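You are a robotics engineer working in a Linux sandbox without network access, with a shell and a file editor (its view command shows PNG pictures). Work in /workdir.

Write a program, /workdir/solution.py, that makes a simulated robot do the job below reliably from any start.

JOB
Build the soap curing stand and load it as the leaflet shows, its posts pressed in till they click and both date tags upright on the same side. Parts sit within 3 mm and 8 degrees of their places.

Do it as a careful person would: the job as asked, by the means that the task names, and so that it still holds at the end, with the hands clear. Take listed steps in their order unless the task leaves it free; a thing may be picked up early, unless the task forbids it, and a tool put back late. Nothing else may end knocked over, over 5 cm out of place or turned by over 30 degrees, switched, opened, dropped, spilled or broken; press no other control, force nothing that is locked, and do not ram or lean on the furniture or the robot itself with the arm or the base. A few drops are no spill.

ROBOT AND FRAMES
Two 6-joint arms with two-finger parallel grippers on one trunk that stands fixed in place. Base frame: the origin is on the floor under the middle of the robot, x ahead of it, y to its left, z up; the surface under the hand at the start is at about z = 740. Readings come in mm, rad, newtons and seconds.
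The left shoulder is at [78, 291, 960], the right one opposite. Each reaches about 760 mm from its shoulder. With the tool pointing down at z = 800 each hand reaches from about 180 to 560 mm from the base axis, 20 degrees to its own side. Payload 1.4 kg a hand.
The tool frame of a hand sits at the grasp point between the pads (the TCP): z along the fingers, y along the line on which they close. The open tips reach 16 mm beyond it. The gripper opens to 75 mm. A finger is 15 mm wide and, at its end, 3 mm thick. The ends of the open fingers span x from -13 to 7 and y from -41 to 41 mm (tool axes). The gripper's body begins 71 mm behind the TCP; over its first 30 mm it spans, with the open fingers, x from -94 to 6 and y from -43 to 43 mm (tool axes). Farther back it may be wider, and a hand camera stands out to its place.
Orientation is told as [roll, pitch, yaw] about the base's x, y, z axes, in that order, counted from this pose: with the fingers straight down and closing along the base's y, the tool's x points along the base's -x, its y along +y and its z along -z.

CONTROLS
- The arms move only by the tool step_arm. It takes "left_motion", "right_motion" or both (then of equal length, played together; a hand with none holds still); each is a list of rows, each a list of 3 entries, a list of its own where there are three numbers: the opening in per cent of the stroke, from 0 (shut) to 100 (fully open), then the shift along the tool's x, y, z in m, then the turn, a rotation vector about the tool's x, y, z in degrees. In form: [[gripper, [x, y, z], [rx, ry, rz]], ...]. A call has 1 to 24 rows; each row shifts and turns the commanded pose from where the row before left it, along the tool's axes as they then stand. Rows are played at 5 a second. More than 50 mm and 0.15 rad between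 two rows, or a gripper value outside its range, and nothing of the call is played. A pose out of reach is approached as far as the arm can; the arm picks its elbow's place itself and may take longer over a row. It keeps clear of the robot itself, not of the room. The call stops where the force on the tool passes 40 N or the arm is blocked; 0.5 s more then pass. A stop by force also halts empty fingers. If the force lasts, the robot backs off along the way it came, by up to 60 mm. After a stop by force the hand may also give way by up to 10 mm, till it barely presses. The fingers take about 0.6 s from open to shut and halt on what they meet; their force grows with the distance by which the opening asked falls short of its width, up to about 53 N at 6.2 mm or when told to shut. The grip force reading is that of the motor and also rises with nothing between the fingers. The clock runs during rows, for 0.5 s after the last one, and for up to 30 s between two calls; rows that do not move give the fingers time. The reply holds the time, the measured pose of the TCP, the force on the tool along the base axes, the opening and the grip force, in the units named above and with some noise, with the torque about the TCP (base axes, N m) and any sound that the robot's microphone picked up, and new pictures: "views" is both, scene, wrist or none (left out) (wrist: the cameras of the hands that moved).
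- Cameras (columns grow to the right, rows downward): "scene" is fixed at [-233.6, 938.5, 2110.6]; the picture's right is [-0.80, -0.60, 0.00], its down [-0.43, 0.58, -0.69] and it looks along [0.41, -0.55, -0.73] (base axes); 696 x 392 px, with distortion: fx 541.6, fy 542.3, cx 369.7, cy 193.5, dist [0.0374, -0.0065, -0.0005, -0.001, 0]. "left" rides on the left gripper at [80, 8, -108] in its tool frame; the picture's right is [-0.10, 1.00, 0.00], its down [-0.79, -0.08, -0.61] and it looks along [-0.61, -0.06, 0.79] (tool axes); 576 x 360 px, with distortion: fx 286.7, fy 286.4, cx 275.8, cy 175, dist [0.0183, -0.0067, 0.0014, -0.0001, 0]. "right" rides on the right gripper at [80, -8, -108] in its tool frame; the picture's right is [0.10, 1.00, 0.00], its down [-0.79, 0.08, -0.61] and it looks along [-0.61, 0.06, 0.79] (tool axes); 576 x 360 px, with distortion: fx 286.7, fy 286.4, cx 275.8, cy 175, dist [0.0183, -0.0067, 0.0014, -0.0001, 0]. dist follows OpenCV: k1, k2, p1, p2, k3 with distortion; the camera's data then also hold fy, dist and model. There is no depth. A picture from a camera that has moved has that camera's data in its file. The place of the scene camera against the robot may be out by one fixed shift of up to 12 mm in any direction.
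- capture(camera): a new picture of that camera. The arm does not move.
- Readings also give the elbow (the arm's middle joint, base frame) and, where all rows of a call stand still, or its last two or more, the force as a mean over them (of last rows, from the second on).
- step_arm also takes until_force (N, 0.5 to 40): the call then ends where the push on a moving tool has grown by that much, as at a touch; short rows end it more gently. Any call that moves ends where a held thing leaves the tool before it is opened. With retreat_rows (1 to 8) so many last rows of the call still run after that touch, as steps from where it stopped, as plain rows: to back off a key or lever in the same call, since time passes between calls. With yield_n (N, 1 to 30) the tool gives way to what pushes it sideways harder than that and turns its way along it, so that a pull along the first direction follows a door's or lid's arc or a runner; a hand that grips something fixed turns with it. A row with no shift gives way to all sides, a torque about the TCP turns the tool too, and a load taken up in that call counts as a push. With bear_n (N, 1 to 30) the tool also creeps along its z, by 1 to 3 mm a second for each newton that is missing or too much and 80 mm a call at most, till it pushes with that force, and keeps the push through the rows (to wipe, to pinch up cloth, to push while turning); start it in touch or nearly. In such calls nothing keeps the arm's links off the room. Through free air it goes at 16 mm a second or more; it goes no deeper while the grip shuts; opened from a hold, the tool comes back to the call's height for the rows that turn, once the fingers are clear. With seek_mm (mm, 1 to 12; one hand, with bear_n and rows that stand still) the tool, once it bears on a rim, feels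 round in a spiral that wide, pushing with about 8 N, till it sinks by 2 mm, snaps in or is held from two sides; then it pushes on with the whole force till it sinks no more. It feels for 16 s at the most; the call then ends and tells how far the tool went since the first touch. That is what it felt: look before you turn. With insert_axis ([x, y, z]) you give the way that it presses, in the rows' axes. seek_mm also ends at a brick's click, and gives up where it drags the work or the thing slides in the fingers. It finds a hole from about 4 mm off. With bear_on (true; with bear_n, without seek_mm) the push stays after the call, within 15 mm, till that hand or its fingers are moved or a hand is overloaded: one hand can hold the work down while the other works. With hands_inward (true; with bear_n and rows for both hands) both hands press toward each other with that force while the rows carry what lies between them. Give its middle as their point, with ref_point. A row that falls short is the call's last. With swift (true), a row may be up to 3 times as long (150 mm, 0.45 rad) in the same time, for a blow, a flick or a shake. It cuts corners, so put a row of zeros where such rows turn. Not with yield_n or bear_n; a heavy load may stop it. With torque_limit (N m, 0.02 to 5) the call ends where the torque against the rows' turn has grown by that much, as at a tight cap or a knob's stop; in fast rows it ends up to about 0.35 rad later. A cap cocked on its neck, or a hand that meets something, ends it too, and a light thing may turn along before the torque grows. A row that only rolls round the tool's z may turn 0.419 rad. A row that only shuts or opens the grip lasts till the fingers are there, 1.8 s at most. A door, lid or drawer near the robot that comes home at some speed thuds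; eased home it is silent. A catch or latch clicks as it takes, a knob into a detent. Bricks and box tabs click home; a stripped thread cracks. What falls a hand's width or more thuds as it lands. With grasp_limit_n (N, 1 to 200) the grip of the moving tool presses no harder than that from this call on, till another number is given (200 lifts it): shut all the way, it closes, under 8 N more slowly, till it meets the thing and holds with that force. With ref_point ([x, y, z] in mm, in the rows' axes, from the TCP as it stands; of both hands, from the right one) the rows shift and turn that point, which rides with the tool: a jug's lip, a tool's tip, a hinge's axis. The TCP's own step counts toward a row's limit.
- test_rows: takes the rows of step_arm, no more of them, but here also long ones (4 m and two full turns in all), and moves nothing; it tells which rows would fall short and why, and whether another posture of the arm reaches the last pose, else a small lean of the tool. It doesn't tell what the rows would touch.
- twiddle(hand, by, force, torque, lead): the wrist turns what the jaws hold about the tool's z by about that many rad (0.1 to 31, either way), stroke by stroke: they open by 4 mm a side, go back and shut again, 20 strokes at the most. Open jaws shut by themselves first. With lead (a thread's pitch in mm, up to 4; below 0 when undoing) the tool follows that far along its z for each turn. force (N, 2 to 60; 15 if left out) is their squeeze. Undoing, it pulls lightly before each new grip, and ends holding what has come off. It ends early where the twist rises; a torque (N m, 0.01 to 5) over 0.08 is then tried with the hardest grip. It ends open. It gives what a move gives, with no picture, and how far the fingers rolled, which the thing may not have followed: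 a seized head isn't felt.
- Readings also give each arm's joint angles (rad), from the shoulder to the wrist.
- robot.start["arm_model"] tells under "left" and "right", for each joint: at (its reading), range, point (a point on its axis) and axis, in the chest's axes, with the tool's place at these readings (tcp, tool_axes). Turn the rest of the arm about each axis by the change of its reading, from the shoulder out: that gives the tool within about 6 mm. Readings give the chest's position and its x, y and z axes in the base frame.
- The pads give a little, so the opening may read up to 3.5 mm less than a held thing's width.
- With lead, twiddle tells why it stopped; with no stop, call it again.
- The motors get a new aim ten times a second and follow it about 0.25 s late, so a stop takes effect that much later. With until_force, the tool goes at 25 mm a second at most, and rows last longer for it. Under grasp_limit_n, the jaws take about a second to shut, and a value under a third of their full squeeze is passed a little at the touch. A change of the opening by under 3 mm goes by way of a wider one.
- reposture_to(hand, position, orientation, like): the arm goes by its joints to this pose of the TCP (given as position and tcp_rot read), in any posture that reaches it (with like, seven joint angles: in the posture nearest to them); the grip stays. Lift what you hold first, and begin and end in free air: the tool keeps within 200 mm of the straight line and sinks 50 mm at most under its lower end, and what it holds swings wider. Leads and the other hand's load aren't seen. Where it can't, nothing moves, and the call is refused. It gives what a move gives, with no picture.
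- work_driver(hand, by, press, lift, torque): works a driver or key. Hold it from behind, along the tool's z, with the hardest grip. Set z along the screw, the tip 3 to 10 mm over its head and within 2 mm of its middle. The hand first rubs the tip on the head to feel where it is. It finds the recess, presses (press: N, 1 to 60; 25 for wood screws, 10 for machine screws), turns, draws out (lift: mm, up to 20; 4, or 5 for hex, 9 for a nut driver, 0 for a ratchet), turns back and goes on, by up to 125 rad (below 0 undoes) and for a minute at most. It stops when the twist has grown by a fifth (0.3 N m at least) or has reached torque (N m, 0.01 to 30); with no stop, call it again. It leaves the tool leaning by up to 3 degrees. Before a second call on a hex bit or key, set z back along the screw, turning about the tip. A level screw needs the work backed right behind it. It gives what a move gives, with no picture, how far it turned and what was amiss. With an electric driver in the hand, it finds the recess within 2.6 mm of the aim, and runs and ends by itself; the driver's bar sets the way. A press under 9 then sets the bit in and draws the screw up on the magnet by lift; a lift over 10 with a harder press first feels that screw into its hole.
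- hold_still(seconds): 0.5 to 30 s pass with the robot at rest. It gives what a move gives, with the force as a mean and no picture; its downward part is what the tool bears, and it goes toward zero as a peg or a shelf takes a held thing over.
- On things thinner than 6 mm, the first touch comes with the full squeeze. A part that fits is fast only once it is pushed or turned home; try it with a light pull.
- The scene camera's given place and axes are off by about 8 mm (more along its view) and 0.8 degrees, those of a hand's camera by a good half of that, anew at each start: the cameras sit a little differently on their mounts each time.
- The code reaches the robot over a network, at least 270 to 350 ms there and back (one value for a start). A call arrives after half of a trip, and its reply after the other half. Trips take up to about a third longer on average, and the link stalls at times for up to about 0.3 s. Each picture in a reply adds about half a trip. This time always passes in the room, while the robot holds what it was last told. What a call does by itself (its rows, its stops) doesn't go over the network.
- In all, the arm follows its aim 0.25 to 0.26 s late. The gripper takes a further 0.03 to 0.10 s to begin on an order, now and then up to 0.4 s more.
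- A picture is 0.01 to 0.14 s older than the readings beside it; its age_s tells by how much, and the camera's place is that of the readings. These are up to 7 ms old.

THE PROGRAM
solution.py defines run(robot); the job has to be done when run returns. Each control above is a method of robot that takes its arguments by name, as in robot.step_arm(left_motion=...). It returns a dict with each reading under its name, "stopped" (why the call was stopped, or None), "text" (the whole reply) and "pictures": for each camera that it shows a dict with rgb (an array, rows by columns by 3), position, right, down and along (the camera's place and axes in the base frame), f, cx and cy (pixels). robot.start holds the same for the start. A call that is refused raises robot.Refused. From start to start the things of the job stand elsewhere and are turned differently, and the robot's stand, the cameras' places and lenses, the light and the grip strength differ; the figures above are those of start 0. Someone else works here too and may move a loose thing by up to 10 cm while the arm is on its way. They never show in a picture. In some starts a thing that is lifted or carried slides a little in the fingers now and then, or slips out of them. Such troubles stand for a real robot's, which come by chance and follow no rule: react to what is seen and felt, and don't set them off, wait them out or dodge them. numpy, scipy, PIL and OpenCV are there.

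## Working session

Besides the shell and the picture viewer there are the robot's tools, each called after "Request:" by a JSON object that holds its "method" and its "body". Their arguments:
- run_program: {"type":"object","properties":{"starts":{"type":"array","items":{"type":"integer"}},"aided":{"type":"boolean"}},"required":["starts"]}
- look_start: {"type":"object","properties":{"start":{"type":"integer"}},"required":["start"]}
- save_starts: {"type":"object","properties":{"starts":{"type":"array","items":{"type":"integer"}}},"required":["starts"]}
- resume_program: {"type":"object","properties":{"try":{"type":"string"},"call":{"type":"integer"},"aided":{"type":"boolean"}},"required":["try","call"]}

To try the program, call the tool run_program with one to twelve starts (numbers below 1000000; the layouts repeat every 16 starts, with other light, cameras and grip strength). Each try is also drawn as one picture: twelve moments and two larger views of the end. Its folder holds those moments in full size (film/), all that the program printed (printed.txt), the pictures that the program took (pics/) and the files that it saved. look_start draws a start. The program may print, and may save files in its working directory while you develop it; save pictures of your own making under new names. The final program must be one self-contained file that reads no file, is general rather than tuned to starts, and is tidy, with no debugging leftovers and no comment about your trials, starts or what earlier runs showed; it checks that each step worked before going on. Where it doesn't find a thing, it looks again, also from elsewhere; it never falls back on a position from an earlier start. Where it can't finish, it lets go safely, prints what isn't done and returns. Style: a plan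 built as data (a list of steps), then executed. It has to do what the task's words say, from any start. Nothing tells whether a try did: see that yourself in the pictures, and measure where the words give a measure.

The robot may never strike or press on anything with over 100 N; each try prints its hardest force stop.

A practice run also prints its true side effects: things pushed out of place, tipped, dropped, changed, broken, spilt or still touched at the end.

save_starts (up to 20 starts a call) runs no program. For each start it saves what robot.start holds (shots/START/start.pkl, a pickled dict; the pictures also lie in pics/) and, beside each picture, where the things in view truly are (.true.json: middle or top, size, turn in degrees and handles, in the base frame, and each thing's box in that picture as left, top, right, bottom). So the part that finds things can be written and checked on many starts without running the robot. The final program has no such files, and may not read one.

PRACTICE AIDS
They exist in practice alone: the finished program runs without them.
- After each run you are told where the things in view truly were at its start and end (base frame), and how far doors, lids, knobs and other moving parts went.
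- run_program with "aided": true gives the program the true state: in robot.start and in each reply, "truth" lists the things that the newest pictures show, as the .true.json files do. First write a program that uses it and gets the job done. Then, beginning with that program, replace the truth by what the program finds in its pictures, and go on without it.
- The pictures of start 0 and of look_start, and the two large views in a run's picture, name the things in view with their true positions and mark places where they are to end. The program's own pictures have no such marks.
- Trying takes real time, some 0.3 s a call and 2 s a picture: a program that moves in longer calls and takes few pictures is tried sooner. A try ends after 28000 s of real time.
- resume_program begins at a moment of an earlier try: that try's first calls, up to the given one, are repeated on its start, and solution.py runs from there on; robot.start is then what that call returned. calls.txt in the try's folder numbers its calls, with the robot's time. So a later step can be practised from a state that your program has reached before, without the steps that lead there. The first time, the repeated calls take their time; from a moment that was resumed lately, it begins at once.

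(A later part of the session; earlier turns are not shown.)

View /workdir/runs/038_start214/film.png

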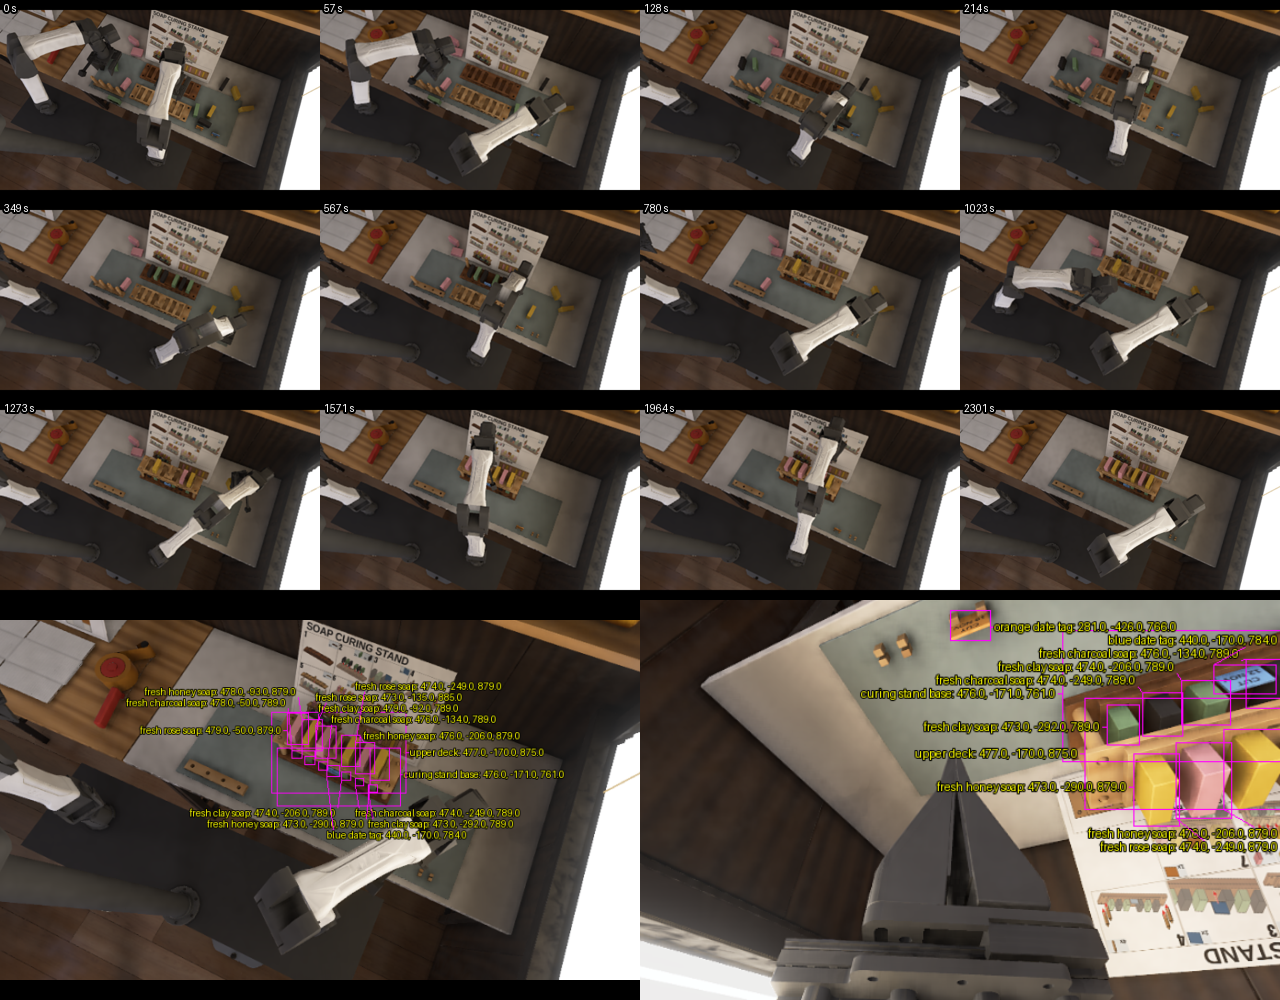

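View /workdir/runs/038_start220/film.png

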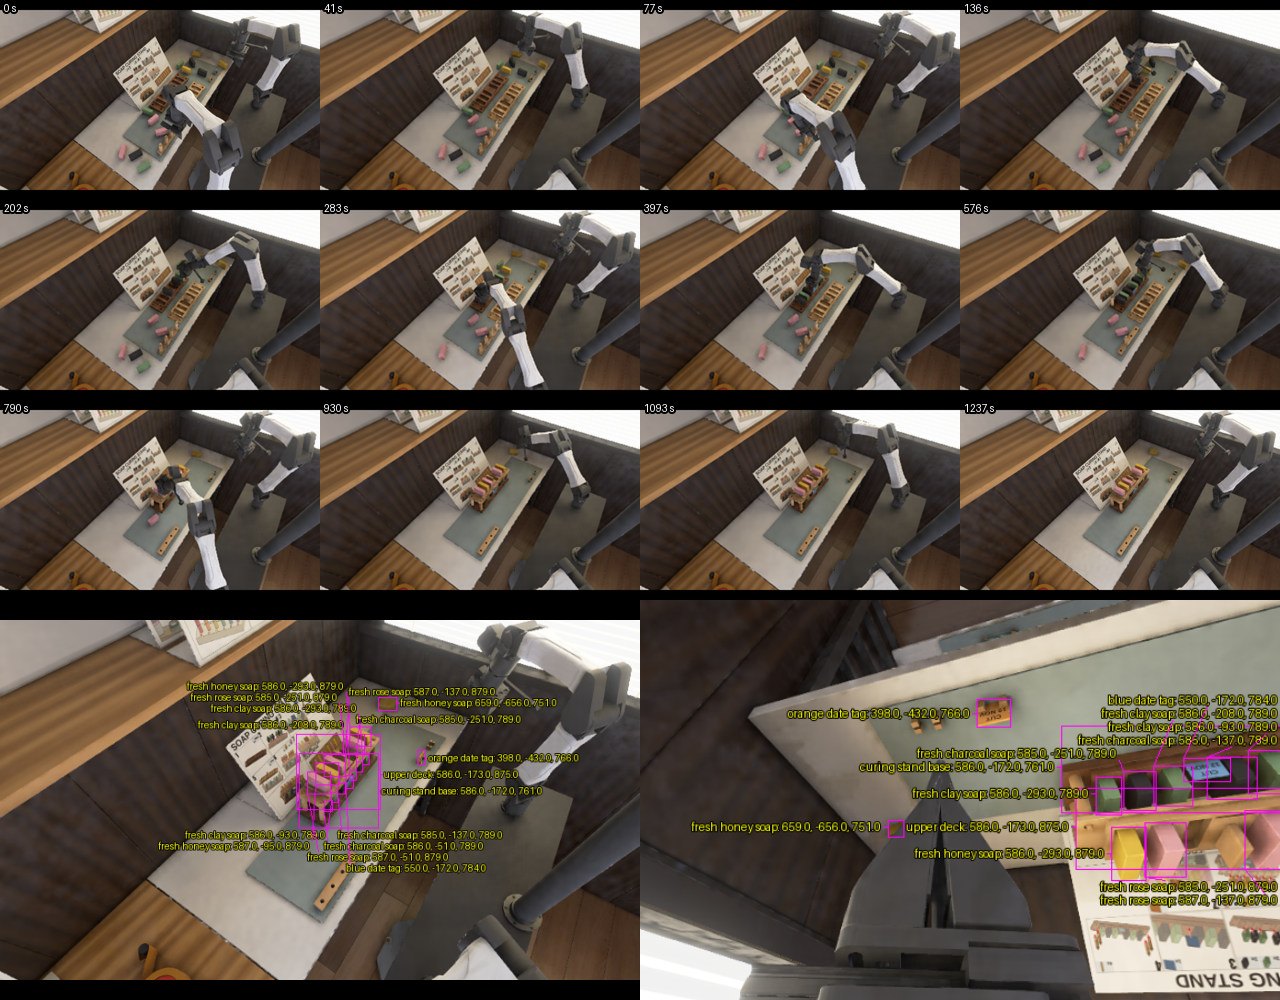

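```bash
cd /workdir && cat src/70_scene.py && ls runs/038_start214 && ls runs/038_start214/pics | wc -l && tail -5 runs/038_start214/calls.txt | cut -c1-300
```

```text
# ----------------------------------------------------------------- knowing where things are

Seat = namedtuple("Seat", "kind colour tray offset")
STOCK = {("soap", "honey"): 3, ("soap", "rose"): 3, ("soap", "clay"): 3, ("soap", "charcoal"): 3,
         ("tag", "blue"): 1, ("tag", "orange"): 1, ("post", "wood"): 4}
# Hand poses for the survey: x and y from the base (y to the arm's own side), z, yaw, lean and roll.
SURVEY = ((-200, 120, 990, -10, 0, 0), (-120, 230, 930, -75, 10, 0), (-190, 40, 920, -15, 35, 10),
          (-110, -60, 950, 65, 0, 0), (-150, 150, 925, -20, -15, -12), (-230, 100, 940, -40, 25, -15),
          (-200, 400, 1000, 0, 0, 0), (-60, 250, 1000, 45, 0, 0), (-60, 430, 980, -45, 5, 0),
          (-170, 200, 1000, 70, 0, 0))
PARKED = {"left": hand_pose((170, 510, 1020), 55, 12), "right": hand_pose((250, -440, 1020), -25, 12)}
IN_VIEW = np.array([-23.0, 0.0, 174.0])


def best_fit(pictures, thing, starts, prior, reaches, others):
    """The best of the fits from several starting poses; the first one wins a near tie."""
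    fits = [fit_edges(pictures, thing, start, prior, reaches, others) for start in starts]
    return max(fits, key=lambda fit: merit(fit) * (1.15 if fit is fits[0] else 1))


def has_shifted(known, seen):
    """Whether a tray is seen farther from its known pose than the cameras can be off."""
    return norm((seen - known)[:2, 3]) > 4 or abs(heading(inverse(known)[:3, :3] @ seen[:3, 0])) > 1.2


def tipped(pose):
    """Poses of a thing that has stayed as it was, or has tipped to one side."""
    return [pose] + [shift(way * sideways) @ moved(pose, np.r_[0, 0, 0, np.cross(Z, way) * np.radians(tilt)])
                     for way in spokes(4) @ pose[:3, :3].T for tilt, sideways in ((25, 7), (48, 10), (70, 10))]


def stuck_poses(thing):
    """Poses of a soap or a tag that has stuck on the rim of its seat with one end."""
    if thing.kind == "soap":
        return [shift(0.6 * abs(tilt) * Z) @ thing.pose @ turn(Y, tilt) for tilt in (-11, -6, 6, 11)]
    return [shift((0.3 * abs(tilt) + rise) * Z) @ thing.pose @ turn(X, tilt)
            for tilt in (-26, -18, -10, 10, 18, 26) for rise in (0, 5)]


class Scene:
    """Both arms and all that is known about the table."""

    def __init__(self, robot, seats):
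        self.arms = [Arm(robot, "right", -1), Arm(robot, "left", 1)]
        self.seats, self.active = seats, self.arms[1]
        self.table, self.trays, self.things, self.lost = None, {}, [], []
        self.pressed, self.margin = set(), 22

    def others(self, thing):
        return [other for other in self.things if other is not thing]

    def holder(self, thing):
        return next((arm for arm in self.arms if arm.load is thing), None)

    def obstacles(self, but=None):
        if self.table is None:
            return Obstacles([], [(shift((500, 0, TABLE_Z)), (800, 1200, 6)), PLATFORM])
        return Obstacles(self.others(but), self.table.fixtures + self.table.holders)

    def seat_pose(self, seat):
        return self.trays[seat.tray].pose @ shift(seat.offset)

    def travel(self, arm, joints):
        """Takes a hand to joint readings over a free way, once the other hand is parked."""
        if arm is not self.active:
            self.park(self.active)
            self.active = arm
        router = Router(arm, joints, self.obstacles(arm.load), self.margin)
        way = (router.careful(router.lowest(), self.table) if arm.load else router.lowest()).rows
        if arm.play(way[1:]):
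            self.margin += 12
            reached = norm(way - arm.joints).argmin()
            arm.play(way[max(0, reached - 3):reached + 1][::-1])
            raise Trouble("the arm was stopped on its way")
        if abs(arm.asked - arm.opening) > 0.5:
            arm.grip(arm.opening)

    def go(self, arm, pose):
        joints, room = arm.solve(pose)
        if room < -9:
            raise Trouble("a place is out of reach")
        self.travel(arm, joints)

    def park(self, arm):
        self.travel(arm, arm.chain.solve(PARKED[arm.name])[0])

    def first_sight(self):
        """Looks from above till base and deck are seen."""
        for side, x, y in ((0, 300, -150), (0, 260, -50), (0, 350, -240), (1, 300, 0), (0, 380, -120), (1, 260, 80)):
            arm = self.arms[side]
            arm.opening = 0
            self.go(arm, hand_pose((x, y, 1010)))
            picture = arm.look()
            trays = spot_trays(picture)
            if trays:
                return picture, trays
        raise Trouble("base and deck were not found")

    def survey(self):
        """Looks over the table with both hands, calibrates the arms and finds all parts."""
        self.active.opening = 0
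        picture, trays = self.first_sight()
        pictures = [picture]
        sightings = [sighting(picture, tray, fit) for tray, fit in zip(trays, sight_trays(picture, trays))]
        calibrate(self.arms, trays, sightings)
        for arm in self.arms:
            for x, y, z, yaw, lean, roll in SURVEY:
                wish, home = np.r_[trays[0].position[:2] + (x, arm.side * y), z], (330, arm.side * 200, 940)
                poses = [hand_pose(at, arm.side * yaw, lean, arm.side * roll) for at in np.linspace(wish, home, 11)]
                for pose in [pose for pose in poses if arm.solve(pose)[1] > 3][:1]:
                    self.go(arm, pose)
                    pictures.append(arm.look())
                    sightings += [sighting(pictures[-1], tray, fit)
                                  for tray, fit in zip(trays, sight_trays(pictures[-1], trays))
                                  if share(fit) > 0.6 and fit.support > 90]
                    calibrate(self.arms, trays, sightings)
            arm.fingertip = find_fingertip([picture for picture in pictures if picture.arm is arm])
            calibrate(self.arms, trays, sightings)
        for picture in pictures:
            picture.update()
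        for tray in trays:
            face_slot(tray, pictures)
        self.table, self.things = Table(pictures, trays[0]), list(trays)
        self.trays = {tray.kind: tray for tray in trays}
        for arm in self.arms:
            arm.white_balance = self.table.white_balance([picture for picture in pictures if picture.arm is arm])
        for picture in pictures:
            picture.update()
        search = Search(pictures, self.table, self.table.origin, 700)
        posts, bar = search.find_posts(self.things)
        self.things += posts
        self.table.holders += [bar] if posts else []
        self.lost = [Thing(kind, colour, shift(self.table.origin)) for (kind, colour), count in STOCK.items()
                     for _ in range(count - len(posts) * (kind == "post"))]
        self.pick_out(search, fallen=False)
        for thing in self.things[2:]:
            thing.pose = refit(pictures, thing, spread((5, 5, 3), (5, 5, 8)), (4, 3, 2, 2), self.things).pose
            if thing.kind == "tag":
                stand = level(np.r_[thing.position[:2], MAT_Z + 8], heading(thing.pose[:3, 0]))
                self.table.holders.append((stand, np.array([13.0, 19.0, 8.0])))

    def pick_out(self, search, fallen=True):
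        """Takes those of the lost things into stock that a search shows."""
        for tray in [thing for thing in self.lost if thing.kind in TRAY_TOP]:
            others = [thing for thing in self.things if not thing.seat]
            for found in search.find(tray.kind, tray.colour, 1, others, fallen):
                turns = [found.pose @ turn(Z, yaw) for yaw in (0, 180)]
                self.restore(tray, min(turns, key=lambda pose: apart(pose, tray.pose)[1]))
        for kind, colour in STOCK:
            wanted = [thing for thing in self.lost if (thing.kind, thing.colour) == (kind, colour)]
            if wanted:
                hints = [tipped(thing.pose) for thing in wanted if fallen]
                for found, thing in zip(search.find(kind, colour, len(wanted), self.things, fallen, hints), wanted):
                    self.restore(thing, found.pose)

    def restore(self, thing, pose, vouched=False):
        """Notes where a lost thing has been found."""
        self.lost.remove(thing)
        self.things.append(thing)
        self.note_pose(thing, pose)
        thing.vouched = vouched or bool(thing.seat)

    def note_pose(self, thing, pose):
        """Notes where a resting thing is, and whether that is in one of its seats."""
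        if thing.kind == "base":
            pose = level(np.r_[pose[:2, 3], MAT_Z], heading(pose[:3, 0]))
        self.carry_along(thing, pose @ inverse(thing.pose))
        thing.seat = next((seat for seat in self.seats if self.sits(thing, seat)), None)
        if thing.seat:
            self.snap(thing, thing.seat)

    def snap(self, thing, seat):
        """Notes that a thing which is about in a seat has just the seat's pose."""
        goals = [self.seat_pose(seat) @ turned for turned in SYMMETRIES[thing.kind]]
        self.carry_along(thing, min(goals, key=lambda goal: apart(goal, thing.pose)[1]) @ inverse(thing.pose))

    def carry_along(self, thing, step):
        """Notes that a thing has moved, with all that sits in it."""
        thing.pose = step @ thing.pose
        for other in self.things:
            if other.seat and other.seat.tray == thing.kind:
                self.carry_along(other, step)

    def sits(self, thing, seat, goal=None):
        """Whether a thing sits in a seat. A post only counts once it has been pressed in."""
        if seat[:2] != (thing.kind, thing.colour) or thing.kind == "post" and seat not in self.pressed:
            return False
        goal = self.seat_pose(seat) if goal is None else goal
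        angle = min(apart(goal @ turned, thing.pose)[1] for turned in SYMMETRIES[thing.kind])
        return norm(thing.position - goal[:3, 3]) < 5.5 and angle < {"deck": 1.7, "soap": 6}.get(thing.kind, 9)

    def mislay(self, thing):
        """Notes that a thing isn't where it was thought to be."""
        thing.seat = None
        self.things.remove(thing)
        self.lost.append(thing)

    def look_at(self, place, count, rise=0):
        """Pictures of a place, from viewpoints as far apart as can be reached."""
        pictures, obstacles, balls, views = [], self.obstacles(), hand_balls(STROKE), []
        for arm in self.arms:
            facing = heading(place - arm.chain.shoulder)
            tools = np.array([hand_pose(place, facing + yaw, lean) @ shift(-IN_VIEW * stretch - rise * Z)
                              for yaw in range(-90, 91, 15) for lean in (-10, 5, 20, 35) for stretch in (1, 1.4)])
            joints, room = arm.solve(tools)
            good = (room > 8) & (tools[:, 2, 3] > 885) & (obstacles.clearance(arm, joints, balls, 30.0) > 25)
            views += [(arm, tool, unit((tool @ arm.eye)[:3, 3] - place)) for tool in tools[good]]

        def worth(view):
            arm, tool, direction = view
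            novelty = min([norm(direction - unit(picture.pose[:3, 3] - place)) for picture in pictures] + [0.6])
            return novelty - 0.25 * (arm is not self.active) - norm(tool[:3, 3] - place) / 900 + 0.3 * direction[2]

        for _ in range(count if views else 0):
            arm, tool, _ = max(views, key=worth)
            arm.opening = 0
            self.go(arm, tool)
            pictures.append(arm.look())
        return pictures

    def take_stock(self, pictures):
        """Refits the things that the pictures show well and returns them. Notes those that have gone.

        What sits under the deck or in a lost tray is left as it is known.
        """
        seen, deck = [], self.trays["deck"]
        for thing in sorted(self.things + self.lost, key=lambda thing: thing.kind not in TRAY_TOP):
            tray = thing.seat and self.trays[thing.seat.tray]
            covered = tray and deck not in (thing, tray) and (deck.seat or deck in self.lost)
            if self.holder(thing) or tray in self.lost or covered:
                continue
            near = [picture for picture in pictures if norm(picture.pose[:3, 3] - thing.position) < 430]
            fit = self.refit_resting(near, thing)
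            if fit.samples < (200 if thing.kind == "base" else 45):
                continue
            if share(fit) < SURE[thing.kind] and not seen_twice(near, thing, self.others(thing)):
                continue
            seen.append(thing)
            if thing.kind in TRAY_TOP and share(fit) < SURE[thing.kind] and self.shows_load(thing, near):
                if thing in self.lost:
                    self.restore(thing, thing.pose, vouched=True)
            elif thing in self.lost:
                if share(fit) > SURE[thing.kind] + 0.04 * (thing.kind == "soap"):
                    self.restore(thing, fit.pose, vouched=True)
            elif self.has_gone(thing, fit, near):
                self.mislay(thing)
            elif share(fit) > SURE[thing.kind] and (thing.kind != "base" or has_shifted(thing.pose, fit.pose)):
                self.note_pose(thing, fit.pose)
        return seen

    def refit_resting(self, pictures, thing):
        """Refits a thing. A soap or a tag that fits its seat badly may have stuck on the rim."""
        def fit_from(pose):
            model = copy.copy(thing)
            model.pose = pose
            return refit(pictures, model, spread(3, 2), (5, 4, 3, 2), self.others(thing))

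        fit = fit_from(thing.pose)
        if thing.kind in ("soap", "tag") and thing.seat and share(fit) < 0.65:
            stuck = max(map(fit_from, stuck_poses(thing)), key=merit)
            if share(stuck) > max(share(fit) + 0.18, SURE["soap"]):
                return stuck
        return fit

    def shows_load(self, tray, pictures):
        """Whether the pictures show soaps in their places on a tray. They hide many of its own edges."""
        fits = [refit(pictures, soap, spread(2, 2), (4, 3, 2), self.things) for soap in self.things
                if soap.kind == "soap" and soap.seat and tray.kind in ("base", soap.seat.tray)]
        return sum(fit.samples > 30 and share(fit) > SURE["soap"] for fit in fits) > 1

    def has_gone(self, thing, fit, pictures):
        """Whether a thing has left its place. One that sits in a seat keeps its colour there when it tips."""
        if thing.seat and thing.kind != "post":
            return share(fit) < (0.2 if thing.vouched else 0.35)
        pale = thing.kind != "base" and filling(pictures, thing, self.others(thing)) < 0.7
        return share(fit) < (0.35 if pale else 0.12 if thing.kind == "post" else 0.24)

    def inspect(self, things):
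        """Looks at things till each has been seen well."""
        for _ in range(3):
            if things:
                seen = self.take_stock(self.look_at(np.mean([thing.position for thing in things], 0), 2))
                things = [thing for thing in things if thing not in seen]

    def find_lost(self):
        """Looks for lost things, and once more from elsewhere if need be."""
        self.sweep((-130, 90), (-440, -220, 0, 220, 440), wide=False)
        self.sweep((-170, -10, 150), (-500, -330, -110, 110, 330, 520), wide=True)
        if self.lost:
            raise Hopeless("not found: " + ", ".join(thing.name for thing in self.lost))

    def sweep(self, xs, ys, wide):
        """Looks for lost things where they were last, then at places all over the table."""
        places, tried = [self.table.origin + (x, y, 20) for x in xs for y in ys], []
        while self.lost and places:
            fresh = [thing for thing in self.lost if thing not in tried]
            places.sort(key=lambda place: -norm(place - self.lost[0].position))
            place = np.r_[fresh[0].position[:2], self.floor_under(fresh[0]) + 20] if fresh else places.pop()
            tried += fresh[:1]
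            pictures = self.look_at(place, 3, 25 * wide + (20 if fresh else 40))
            self.take_stock(pictures)
            counter = wide and all(thing.kind == "soap" for thing in self.lost)
            self.pick_out(Search(pictures, self.table, place, 200, self.trays["deck"].position[2] + 110, counter))

    def floor_under(self, thing):
        """The height of what a thing would fall on."""
        deck = self.trays["deck"]
        return deck.position[2] if deck.covers(thing.position, 0) else MAT_Z

    def doubt(self, thing):
        """Has a thing looked for anew which one picture doesn't show, unless several have just shown it."""
        if not thing.vouched:
            self.mislay(thing)
            raise Trouble(f"the {thing.name} is not seen in its place")

    def confirm(self, picture, thing):
        """Finds a resting thing in a close picture. Raises Trouble if it isn't about where it was.

        A standing tag is seen on edge, and would fit as well farther along or turned.
        """
        steps, yaw = ((0,), 1.5) if thing.kind == "tag" and thing.pose[2, 2] > 0.9 else ((0, -12, 12), 6)
        starts = [shift((x, y, 0)) @ thing.pose for x in steps for y in steps]
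        near = [other for other in self.others(thing) if norm(other.position - thing.position) < 260]
        fit = best_fit([picture], thing, starts, spread((8, 8, 2), (1.5, 1.5, yaw)), (10, 7, 5, 3, 2, 2), near)
        if share(fit) > 0.36 and fit.support > 14:
            thing.pose = fit.pose
        else:
            self.doubt(thing)
        return fit

    def sight_tray(self, picture, tray, start):
        """The tray's pose as this picture has it, or None if it shows too little of it."""
        others, prior, reaches = self.others(tray), spread((3, 3, 2.5), 0.6), (8, 6, 4, 3, 2, 2)
        fit = fit_edges([picture], tray, start, prior, reaches, others)
        if share(fit) < 0.5 and fit.samples > 60:
            starts = [shift((x, y, 0)) @ start for x in (0, -10, 10) for y in (0, -10, 10)]
            wide = best_fit([picture], tray, starts, spread((6, 6, 2.5), (0.6, 0.6, 3)), (12, 10) + reaches, others)
            fit = wide if share(wide) > max(0.5, share(fit) + 0.12) else fit
            if share(wide) < 0.33:
                self.doubt(tray)
        return fit.pose if share(fit) > 0.4 and fit.samples > 14 else None

    def soaps_astray(self, picture, tray, seen):
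        """How far along a tray its soaps are seen from their pockets. They hide the edges that would tell."""
        astray, step = [], seen @ inverse(tray.pose)
        for soap in self.things:
            if soap.kind == "soap" and soap.seat and soap.seat.tray == tray.kind:
                fit = fit_edges([picture], soap, step @ soap.pose, spread((3, 3, 2), 1), (8, 6, 4, 3, 2), self.others(soap))
                if share(fit) > 0.5 and fit.samples > 20:
                    astray.append(carry(inverse(seen), fit.pose[:3, 3])[1] - soap.seat.offset[1])
        return np.median(astray) if len(astray) > 1 else 0.0
calls.txt
film
film.png
pics
printed.txt
solution.py
662
898 2293.3 s step_arm
899 2293.7 s capture
900 2297.0 s step_arm
901 2297.3 s capture
902 2300.7 s step_arm
```

```bash
cd /workdir && cat src/60_planner.py
```

```text
# -------------------------------------------------------------------------------- grasps

Grasp = namedtuple("Grasp", "pose width cost")
Move = namedtuple("Move", "cost thing arm grasp askew target seat")
BACK_OFF, RETREAT, LIFT = 58.0, 36.0, 26.0
REGRASP_COST, SWITCH_COST, ASKEW_COST = 3.5, 0.4, 0.09
# The cost of putting a post in with the hand between the camera and the hole.
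BLIND_COST = 6.5
# Fingers that close askew by so many degrees turn a soap, or a tag that is stuck in a slot, square to themselves.
ASKEW = {"soap": np.array([0, -10, 10, -20, 20, -30, 30, -40, 40]), "tag": np.array([0, -4.5, 4.5, -9, 9, -12, 12])}
# Degrees by which a tag leans in its slot, how far it then stays above its place, and the cost.
TAG_TILTS = ((0, 0, 0), (4.5, 0, 0.3), (9, 5, 1.0), (12, 6.5, 2.0))
# The fingers pass the opening that is asked by so much when they let go.
OVERSHOOT = 7.0
# A nearly stretched arm is too unsteady for a grip that fills the whole stroke.
STEADY_ROOM = 14.0
# A thing set down with its middle more than so high above the mat may topple, which costs so much.
SHAKY = {"soap": (27, 0.7), "tag": (10, 8.0)}
# How far below its origin the foot of a thing is.
FOOT = {"soap": 25, "tag": 20, "post": 53, "deck": 0}
# The points of the hand that may be lowest, as balls in the tool frame. The first two are the fingertips' corners.
HAND_CORNERS = np.array([(7.5, 0, 16, 0), (-7, 0, 16, 0), (-94, 0, -71, 8), (87, 0, -117, 23)])


def fan(closing, angles, width, cost, point, back):
    """Grasps that close along one axis of a thing and come at a point from several angles."""
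    for angle in angles:
        approach = carry(turn(closing, angle), X if closing[2] else -Z)
        pose = shift(point - approach * back)
        pose[:3, :3] = np.c_[np.cross(closing, approach), closing, approach]
        yield Grasp(pose, width, cost)


def soap_grasps(closing, cost):
    """Grasps over the middle of a soap, just inside its skin and, for a far reach, at a corner."""
    for pose, width, _ in fan(closing, np.arange(0, 180, 7.5), 2 * SOAP_HALF @ closing, cost, 0 * Z, 0):
        approach = pose[:3, 2]
        skin = max(15, np.min(SOAP_HALF / (abs(approach) + 1e-6)) - 5)
        corner = np.sign(approach.round(1)) * (SOAP_HALF - 9)
        for back, more in ((13 * approach, 0), (skin * approach, 0.3), (corner + 16 * approach, 1.5)):
            yield Grasp(shift(-back) @ pose, width, cost + more)


def post_grasps(height):
    """Grasps of a post at a height above its middle. Those that keep its foot in view cost less."""
    for grasp in fan(Y, np.arange(-52.5, 53, 7.5), 18, 0, height * Z, 2):
        x, _, z = carry(inverse(grasp.pose), -FOOT["post"] * Z)
        yield grasp._replace(cost=max(0, 18 - np.degrees(np.arctan2(80 - x, 108 + z))) / 8)


def low_grasps(closing, angles, width, point, depth):
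    """Grasps of a thing that lies with its x axis upright. The lowest corner of the fingertips is depth below a point."""
    for grasp in fan(closing, angles, width, 1.2, 0 * Z, 0):
        down, tips = np.sign(grasp.pose[0, 2]) * X, carry(grasp.pose, HAND_CORNERS[:2, :3])
        yield grasp._replace(pose=shift(point + depth * down - tips[(tips @ down).argmax()]) @ grasp.pose)


GRASPS = {"soap": [*soap_grasps(X, 0.7), *soap_grasps(Y, 0), *soap_grasps(Z, 0.2)],
          "tag": [grasp for y in (-12, -6, 0, 6, 12) for grasp in fan(X, range(-45, 46, 5), 3, 0, 12 * Z + y * Y, 8)],
          "post": [*post_grasps(28), *post_grasps(12)],
          "deck": [grasp for side in (1, -1) for axis, most, width, cost in ((Y, 52.5, 10, 0), (X, 30, 50, 0.4))
                   for grasp in fan(side * axis, np.arange(-most, most + 1, 7.5), width, cost, HANDLE + 5 * Z, 5)]}
GRASPS["tag"] += [*low_grasps(Y, (-105, -90, -75, 75, 90, 105), 40, 0 * Z, 1.5),
                  *low_grasps(Y, (-52, -45, -38, 38, 45, 52), 40, 8 * Z, 1.5),
                  *low_grasps(Z, (-15, 0, 15), 40, 0 * Z, 1.5), *low_grasps(-Z, (-15, 0, 15), 40, 0 * Z, 1.5)]
GRASPS["post"] += [grasp._replace(cost=cost) for height, depth, cost in ((16, 6.5, 1.2), (28, 3.5, 2.5), (-24, 5, 2.5))
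                   for grasp in low_grasps(Y, np.outer((-1, 1), np.arange(37.5, 136, 7.5)).ravel(), 18, height * Z, depth)]
SYMMETRIES = {"soap": [np.eye(4)] + [turn(axis, 180) for axis in (X, Y, Z)], "tag": [np.eye(4), turn(Z, 180)],
              "post": [turn(Z, yaw) for yaw in range(0, 360, 10)], "deck": [np.eye(4)]}


def opening_for(width, askew):
    """An opening that just lets the fingers pass a thing, which may stand askew to them."""
    return min(STROKE, width + 10 + 1.3 * abs(askew) * (width > 6))


def release_for(width):
    """An opening that just frees a thing."""
    return min(STROKE, width + (5 if width < 6 else 8))


def entries(kind, goal):
    """The poses in which a thing may be let go in its seat, and what they cost.

    A tag may be left leaning in the top of its slot, from where it drops home.
    """
    if kind != "tag":
        return [(goal, 0)]
    return [(goal @ shift(-10 * Z) @ turn(Y, side * tilt) @ shift((10 + rise) * Z), cost)
            for tilt, rise, cost in TAG_TILTS for side in {1, -1 if tilt else 1}]


def cheapest(moves):
    return min(filter(None, moves), key=lambda move: move.cost, default=None)


def backed(tools, distance):
    """Tool poses moved back and up from grasps."""
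    tools = tools.copy()
    tools[..., :3, 3] += distance * unit(Z - tools[..., :3, 2])
    return tools


def swung(thing, askew):
    """The pose to which fingers that close askew turn a thing: a tag leans, a soap turns on the spot."""
    if thing.kind == "tag":
        return thing.pose @ shift(12 * Z) @ turn(Y, askew) @ shift(-12 * Z)
    return moved(thing.pose, np.r_[0, 0, 0, 0, 0, np.radians(askew)])


def is_slotted(thing):
    """Whether a thing is a tag that stands on its edge, as high as the trays' slots."""
    return thing.kind == "tag" and abs(thing.pose[2, 0]) < 0.3 and thing.position[2] > MAT_Z + 32


def approach_poses(tools, back=BACK_OFF):
    """Tool poses of grasps, and on the ways to them and up from them."""
    return np.stack([tools, backed(tools, back / 2), backed(tools, back), shift(LIFT * Z) @ tools])


class Choices:
    """What it costs each arm to take or leave a thing with each grasp, at several resting poses.

    Reach is worked out for all of them at once, the room round the hand only by check.
    """

    def __init__(self, arms, table, kind, poses, grasps):
        self.arms, self.kind, self.poses = arms, kind, np.array(poses)
        self.grasps = grasps
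        self.copies = np.array(SYMMETRIES[kind])[:, None] @ np.array([grasp.pose for grasp in self.grasps])
        self.costs = np.full((len(poses), len(arms)) + self.copies.shape[:2], np.inf, np.float32)
        self.checked = set()
        upward = np.einsum("pi,sgij->psgj", self.poses[:, 2, :3], self.copies[:, :, :3, :3])
        row, copy, grasp = np.nonzero((upward[..., 2] < -0.48) & (abs(upward[..., 1]) < 0.5))
        tools = self.poses[row] @ self.copies[copy, grasp]
        corners = HAND_CORNERS[:, :3] @ np.swapaxes(tools[:, :3, :3], 1, 2) + tools[:, None, :3, 3]
        tips_may_touch = (kind in ("tag", "post")) * np.array([5, 5, 0, 0])
        above = (corners[..., 2] - HAND_CORNERS[:, 3] - table.ground(corners) + tips_may_touch).min(1)
        lean = np.degrees(np.arctan2(-tools[:, 2, 0], -tools[:, 2, 2]))
        cost = np.array([each.cost for each in self.grasps])[grasp] + abs(lean - 18) / 90 + abs(tools[:, 2, 1]) + (abs(lean) > 56)
        for number, arm in enumerate(arms):
            room = arm.solve(tools)[1]
            self.costs[row, number, copy, grasp] = np.where((room > 0) & (above > 2),
                                                            cost + (1 - room / 30).clip(0) ** 2, np.inf)

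    def check(self, row, obstacles, real=None, askew=0, leaving=False):
        """Strikes out the grasps at one pose for which there is no room. real is the thing as it stands."""
        self.checked.add(row)
        itself = Obstacles([real or Thing(self.kind, "", self.poses[row])])
        widths = np.array([grasp.width for grasp in self.grasps])
        self.costs[row, ..., widths + bool(askew) * (10 + 0.7 * abs(askew)) > STROKE] = np.inf
        if askew and self.kind == "soap":
            pads = (self.poses[row] @ self.copies @ (0, 0, 14, 1))[..., :3]
            self.costs[row, :, itself.gaps(pads) > -3] = np.inf
        for (arm, costs), width in itertools.product(zip(self.arms, self.costs[row]), set(widths)):
            some = np.isfinite(costs) & (widths == width)
            if some.any():
                joints, room = arm.solve(approach_poses(self.poses[row] @ self.copies[some],
                                                        RETREAT if leaving else BACK_OFF))
                balls = hand_balls(release_for(width) + OVERSHOOT if leaving else opening_for(width, askew))
                gap = obstacles.clearance(arm, joints.reshape(-1, 6), balls).reshape(room.shape).min(0)
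                shut = obstacles.clearance(arm, joints[0], hand_balls(width))
                own = itself.clearance(arm, joints[:3].reshape(-1, 6), balls).reshape(3, -1).min(0)
                steady = (room[0] > STEADY_ROOM) | (width < 65) | obstacles.grazing
                free = (room.min(0) > -3) & (np.minimum(gap, shut) > 2 * (not leaving)) & (own > 1.5)
                stretched = leaving * (0.7 - room.min(0) / 17).clip(0)
                costs[some] += np.where(free & steady, (1.5 - gap / 6).clip(0) + stretched, np.inf)

    def shun(self, failures):
        """Makes grasps dearer that are like those which have failed, given as arms and tool poses."""
        for arm, tool in failures:
            rows = np.nonzero(norm(self.poses[:, :3, 3] - tool[:3, 3]) < 60)[0]
            likeness = np.einsum("pij,sgjk,ik->psg", self.poses[rows, :3, :3], self.copies[..., :3, :3], tool[:3, :3])
            if arm in self.arms:
                self.costs[rows, self.arms.index(arm)] += 0.8 * np.exp(12 * (likeness - 3))

    def best(self):
        """Rows of poses by columns of arm and grasp, whichever way round the thing is taken."""
        return self.costs.min(2).reshape(len(self.poses), -1)

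    def choice(self, row, column):
        """The arm, the grasp, and the symmetry by which it fits the pose."""
        number, grasp = divmod(column, len(self.grasps))
        return self.arms[number], self.grasps[grasp], SYMMETRIES[self.kind][self.costs[row, number, :, grasp].argmin()]


class Planner:
    """Finds how to take one thing to a goal, if need be by setting it down on the way."""

    def __init__(self, arms, table, thing, others, grazing=False):
        self.table, self.thing = table, thing
        self.obstacles = Obstacles(others, table.fixtures + table.holders, grazing)
        self.holder = next((arm for arm in arms if arm.load is thing), None)
        yields = (thing.kind == "soap" or is_slotted(thing)) and not self.holder
        self.askew = ASKEW[thing.kind] if yields else np.zeros(1)
        if self.holder:
            self.arms, self.grasps = [self.holder], [Grasp(inverse(self.holder.hold), self.holder.span, 0)]
            self.source = self.choices([thing.pose])
            self.source.costs[:], self.source.costs[0, 0, 0, 0], self.source.checked = np.inf, 0, {0}
        else:
            self.arms, self.grasps = arms, GRASPS[thing.kind]
            self.source = self.choices([swung(thing, askew) for askew in self.askew])
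            self.source.check(0, self.obstacles)

    def choices(self, poses):
        choices = Choices(self.arms, self.table, self.thing.kind, poses, self.grasps)
        choices.shun(self.thing.failures)
        return choices

    def resting_poses(self, anyhow=False):
        """Poses in which the thing could be set down, on the freest spots of table and mat.

        With anyhow it is set down just as it is held, and left to topple.
        """
        table, thing = self.table, self.thing
        stances = STANCES[thing.kind][thing.kind == "post":]
        if anyhow:
            stance = shift(-thing.position) @ thing.pose
            stances = [(stance, 4 - carry(stance, surface_points(thing))[:, 2].min(), 360)]
        if thing.kind == "deck":
            spots = [thing.position] + [table.origin + (x, y, 0) for x in (-150, -138) for y in (-25, 0, 25)]
            return [level(np.r_[spot[:2], MAT_Z], yaw) for spot in spots for yaw in (0, 180)]
        grid = table.grid(15, MAT_Z + 14)
        raised_things = Obstacles(self.obstacles.things, table.holders + table.fixtures[2:])
        free = np.minimum(raised_things.gaps(grid, far=110.0), table.inside(grid, TABLE_X, TABLE_Y) + 10)
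        distance = np.min([norm((grid - arm.chain.shoulder)[:, :2]) for arm in self.arms], 0)
        free[(abs(table.inside(grid, MAT_X, MAT_Y)) < 42) | (distance > 620) | (free < 40) | (grid[:, 0] < 270)] = 0
        free[table.inside(grid, TABLE_X, TABLE_Y) < 70] = 0
        poses = []
        while free.max() > 0 and len(poses) < 1300:
            spot = grid[free.argmax()]
            free[norm(grid - spot) < 50] = 0
            for stance, height, _ in stances:
                poses += [level(np.r_[spot[:2], table.ground(spot) + height], yaw) @ stance
                          for yaw in range(0, 180 if thing.kind == "soap" else 360, 15)]
        return poses

    def check_stop(self, stops, row):
        """Strikes out a resting pose, or grasps at it, if other things are too near."""
        points = carry(stops.poses[row], surface_points(self.thing))
        points[:, 2] = np.maximum(points[:, 2], MAT_Z + 8)
        if self.obstacles.gaps(points).min() < 9:
            stops.costs[row] = np.inf
        stops.check(row, self.obstacles)

    def move_aside(self, places=(), anyhow=False):
        """The cheapest move that sets the thing down well away from some places, or None."""
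        poses = [pose for pose in self.resting_poses(anyhow)
                 if all(norm(pose[:3, 3] - place) > 190 for place in places)]
        if not poses:
            return None
        stops = self.choices(poses)
        extra = norm(stops.poses[:, :3, 3] - self.thing.position) / 400 + (abs(stops.poses[:, 2, 2]) < 0.5)
        while True:
            totals = stops.best() + self.source.best()[0] + extra[:, None]
            row, column = np.unravel_index(totals.argmin(), totals.shape)
            if not np.isfinite(totals.min()):
                return None
            if row in stops.checked:
                return self.joined(0, stops, row, column, totals.min())
            self.check_stop(stops, row)

    def drag_nearer(self):
        """A move that draws a soap or a fallen thing towards a shoulder, or at least into the open, or None.

        The shut fingertips bear on its top. A lying post would roll away.
        """
        thing, moves, upright = self.thing, [], abs(self.thing.pose[2, :3])
        if thing.kind != "soap" and thing.pose[2, 2] > 0.97 or thing.kind == "post" and upright[2] < 0.4 or is_slotted(thing):
            return None
        spots = carry(thing.pose, CORNERS * np.maximum(thing.shape.boxes[0][1] - 8 * (upright < upright.max()), 0))
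        spots = np.unique(spots[spots[:, 2] > spots[:, 2].max() - 4].round(1), axis=0)
        turns = range(-60, 61, 15) if thing.kind == "soap" else range(-150, 181, 30)
        for arm, turned, length in itertools.product(self.arms, turns, (35, 60)):
            facing = heading(thing.position - arm.chain.shoulder)
            way = carry(turn(Z, facing + turned), -length * X)
            swept = carry(thing.pose, surface_points(thing)) + np.linspace(way / 3, way + 25 * unit(way), 4)[:, None]
            swept[..., 2] = np.maximum(swept[..., 2], max(thing.position[2], MAT_Z) + 3)
            if self.obstacles.gaps(swept).min() < 4 or self.table.inside(swept, TABLE_X, TABLE_Y + COUNTER).min() < 10:
                continue
            tools = np.array([hand_pose(spot, facing + yaw, lean) @ shift(-FINGERTIP - Z) for spot in spots
                              for yaw in range(-45, 46, 15) for lean in (15, 30, 42, 51, 60)])
            poses = np.concatenate([approach_poses(tools)[:3], [shift(way * part) @ tools for part in (0.5, 1)]])
            joints, room = arm.solve(poses)
            gaps = self.obstacles.clearance(arm, joints.reshape(-1, 6), hand_balls(0)).reshape(room.shape).min(0)
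            worth = np.minimum(gaps - 2, room.min(0)) + 2 * tools[:, 2, 2] ** 2
            if worth.max() > 0:
                grasp = Grasp(inverse(thing.pose) @ tools[worth.argmax()], 0, 0)
                cost = -worth.max() - length * np.cos(np.radians(turned)) / 4
                moves.append(Move(cost, thing, arm, grasp, 0, shift(way) @ thing.pose, None))
        return cheapest(moves)

    def joined(self, first, stops, row, column, cost):
        arm, grasp, taken = self.source.choice(first, column)
        target = stops.poses[row] @ stops.choice(row, column)[2] @ inverse(taken)
        return Move(cost, self.thing, arm, grasp._replace(pose=taken @ grasp.pose), self.askew[first], target, None)

    def is_taken(self, goal):
        """Whether a loose thing lies where this one is to go."""
        loose = [other for other in self.obstacles.things if not other.seat and other.kind != "base"]
        return bool(loose) and Obstacles(loose).gaps(carry(goal, surface_points(self.thing))).min() < 1

    def move_to(self, seat, goal, active, direct):
        """The first move of the cheapest way to a seat whose pose is the goal, or None."""
        if self.is_taken(goal):
            return None
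        moves = [(self.move_into(seat, pose, active, direct), cost) for pose, cost in entries(seat.kind, goal)]
        return cheapest(move._replace(cost=move.cost + cost) for move, cost in moves if move)

    def move_into(self, seat, goal, active, direct):
        """The same for one pose in the seat. Stops on the way are checked only once they are chosen."""
        stops = self.choices([goal] + ([] if direct else self.resting_poses()))
        stops.check(0, self.obstacles, leaving=True)
        if seat.kind == "post":
            stops.costs[0] += BLIND_COST * ((goal @ stops.copies)[..., 2, 0] > 0.4)
        height, risk = SHAKY.get(self.thing.kind, (0, 0))
        tall = (stops.poses[:, 2, 3] > MAT_Z + height) * risk
        switch = np.repeat([SWITCH_COST * (arm is not active) for arm in self.arms], len(stops.grasps))
        costs = stops.best()
        while True:
            rest = np.r_[0, np.full(len(costs) - 1, np.inf)]
            for _ in range(0 if direct else 3):
                by_grasp = (costs + rest[:, None]).min(0)
                rest[1:] = (REGRASP_COST + tall + (costs + by_grasp).min(1))[1:]
            by_grasp = (costs + rest[:, None]).min(0)
            totals = self.source.best() + by_grasp + switch + ASKEW_COST * abs(self.askew)[:, None]
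            first, column = np.unravel_index(totals.argmin(), totals.shape)
            if not np.isfinite(totals.min()):
                return None
            if first not in self.source.checked:
                self.source.check(first, self.obstacles, self.thing, self.askew[first])
                continue
            rows = [(costs[:, column] + rest).argmin()]
            while rows[-1] and len(rows) < 5:
                rows.append((costs[:, (costs[rows[-1]] + by_grasp).argmin()] + rest).argmin())
            if stops.checked.issuperset(rows):
                move = self.joined(first, stops, rows[0], column, totals.min())
                return move._replace(seat=None if rows[0] else seat)
            for row in set(rows) - stops.checked:
                self.check_stop(stops, row)
                costs[row] = stops.costs[row].min(1).ravel()
```

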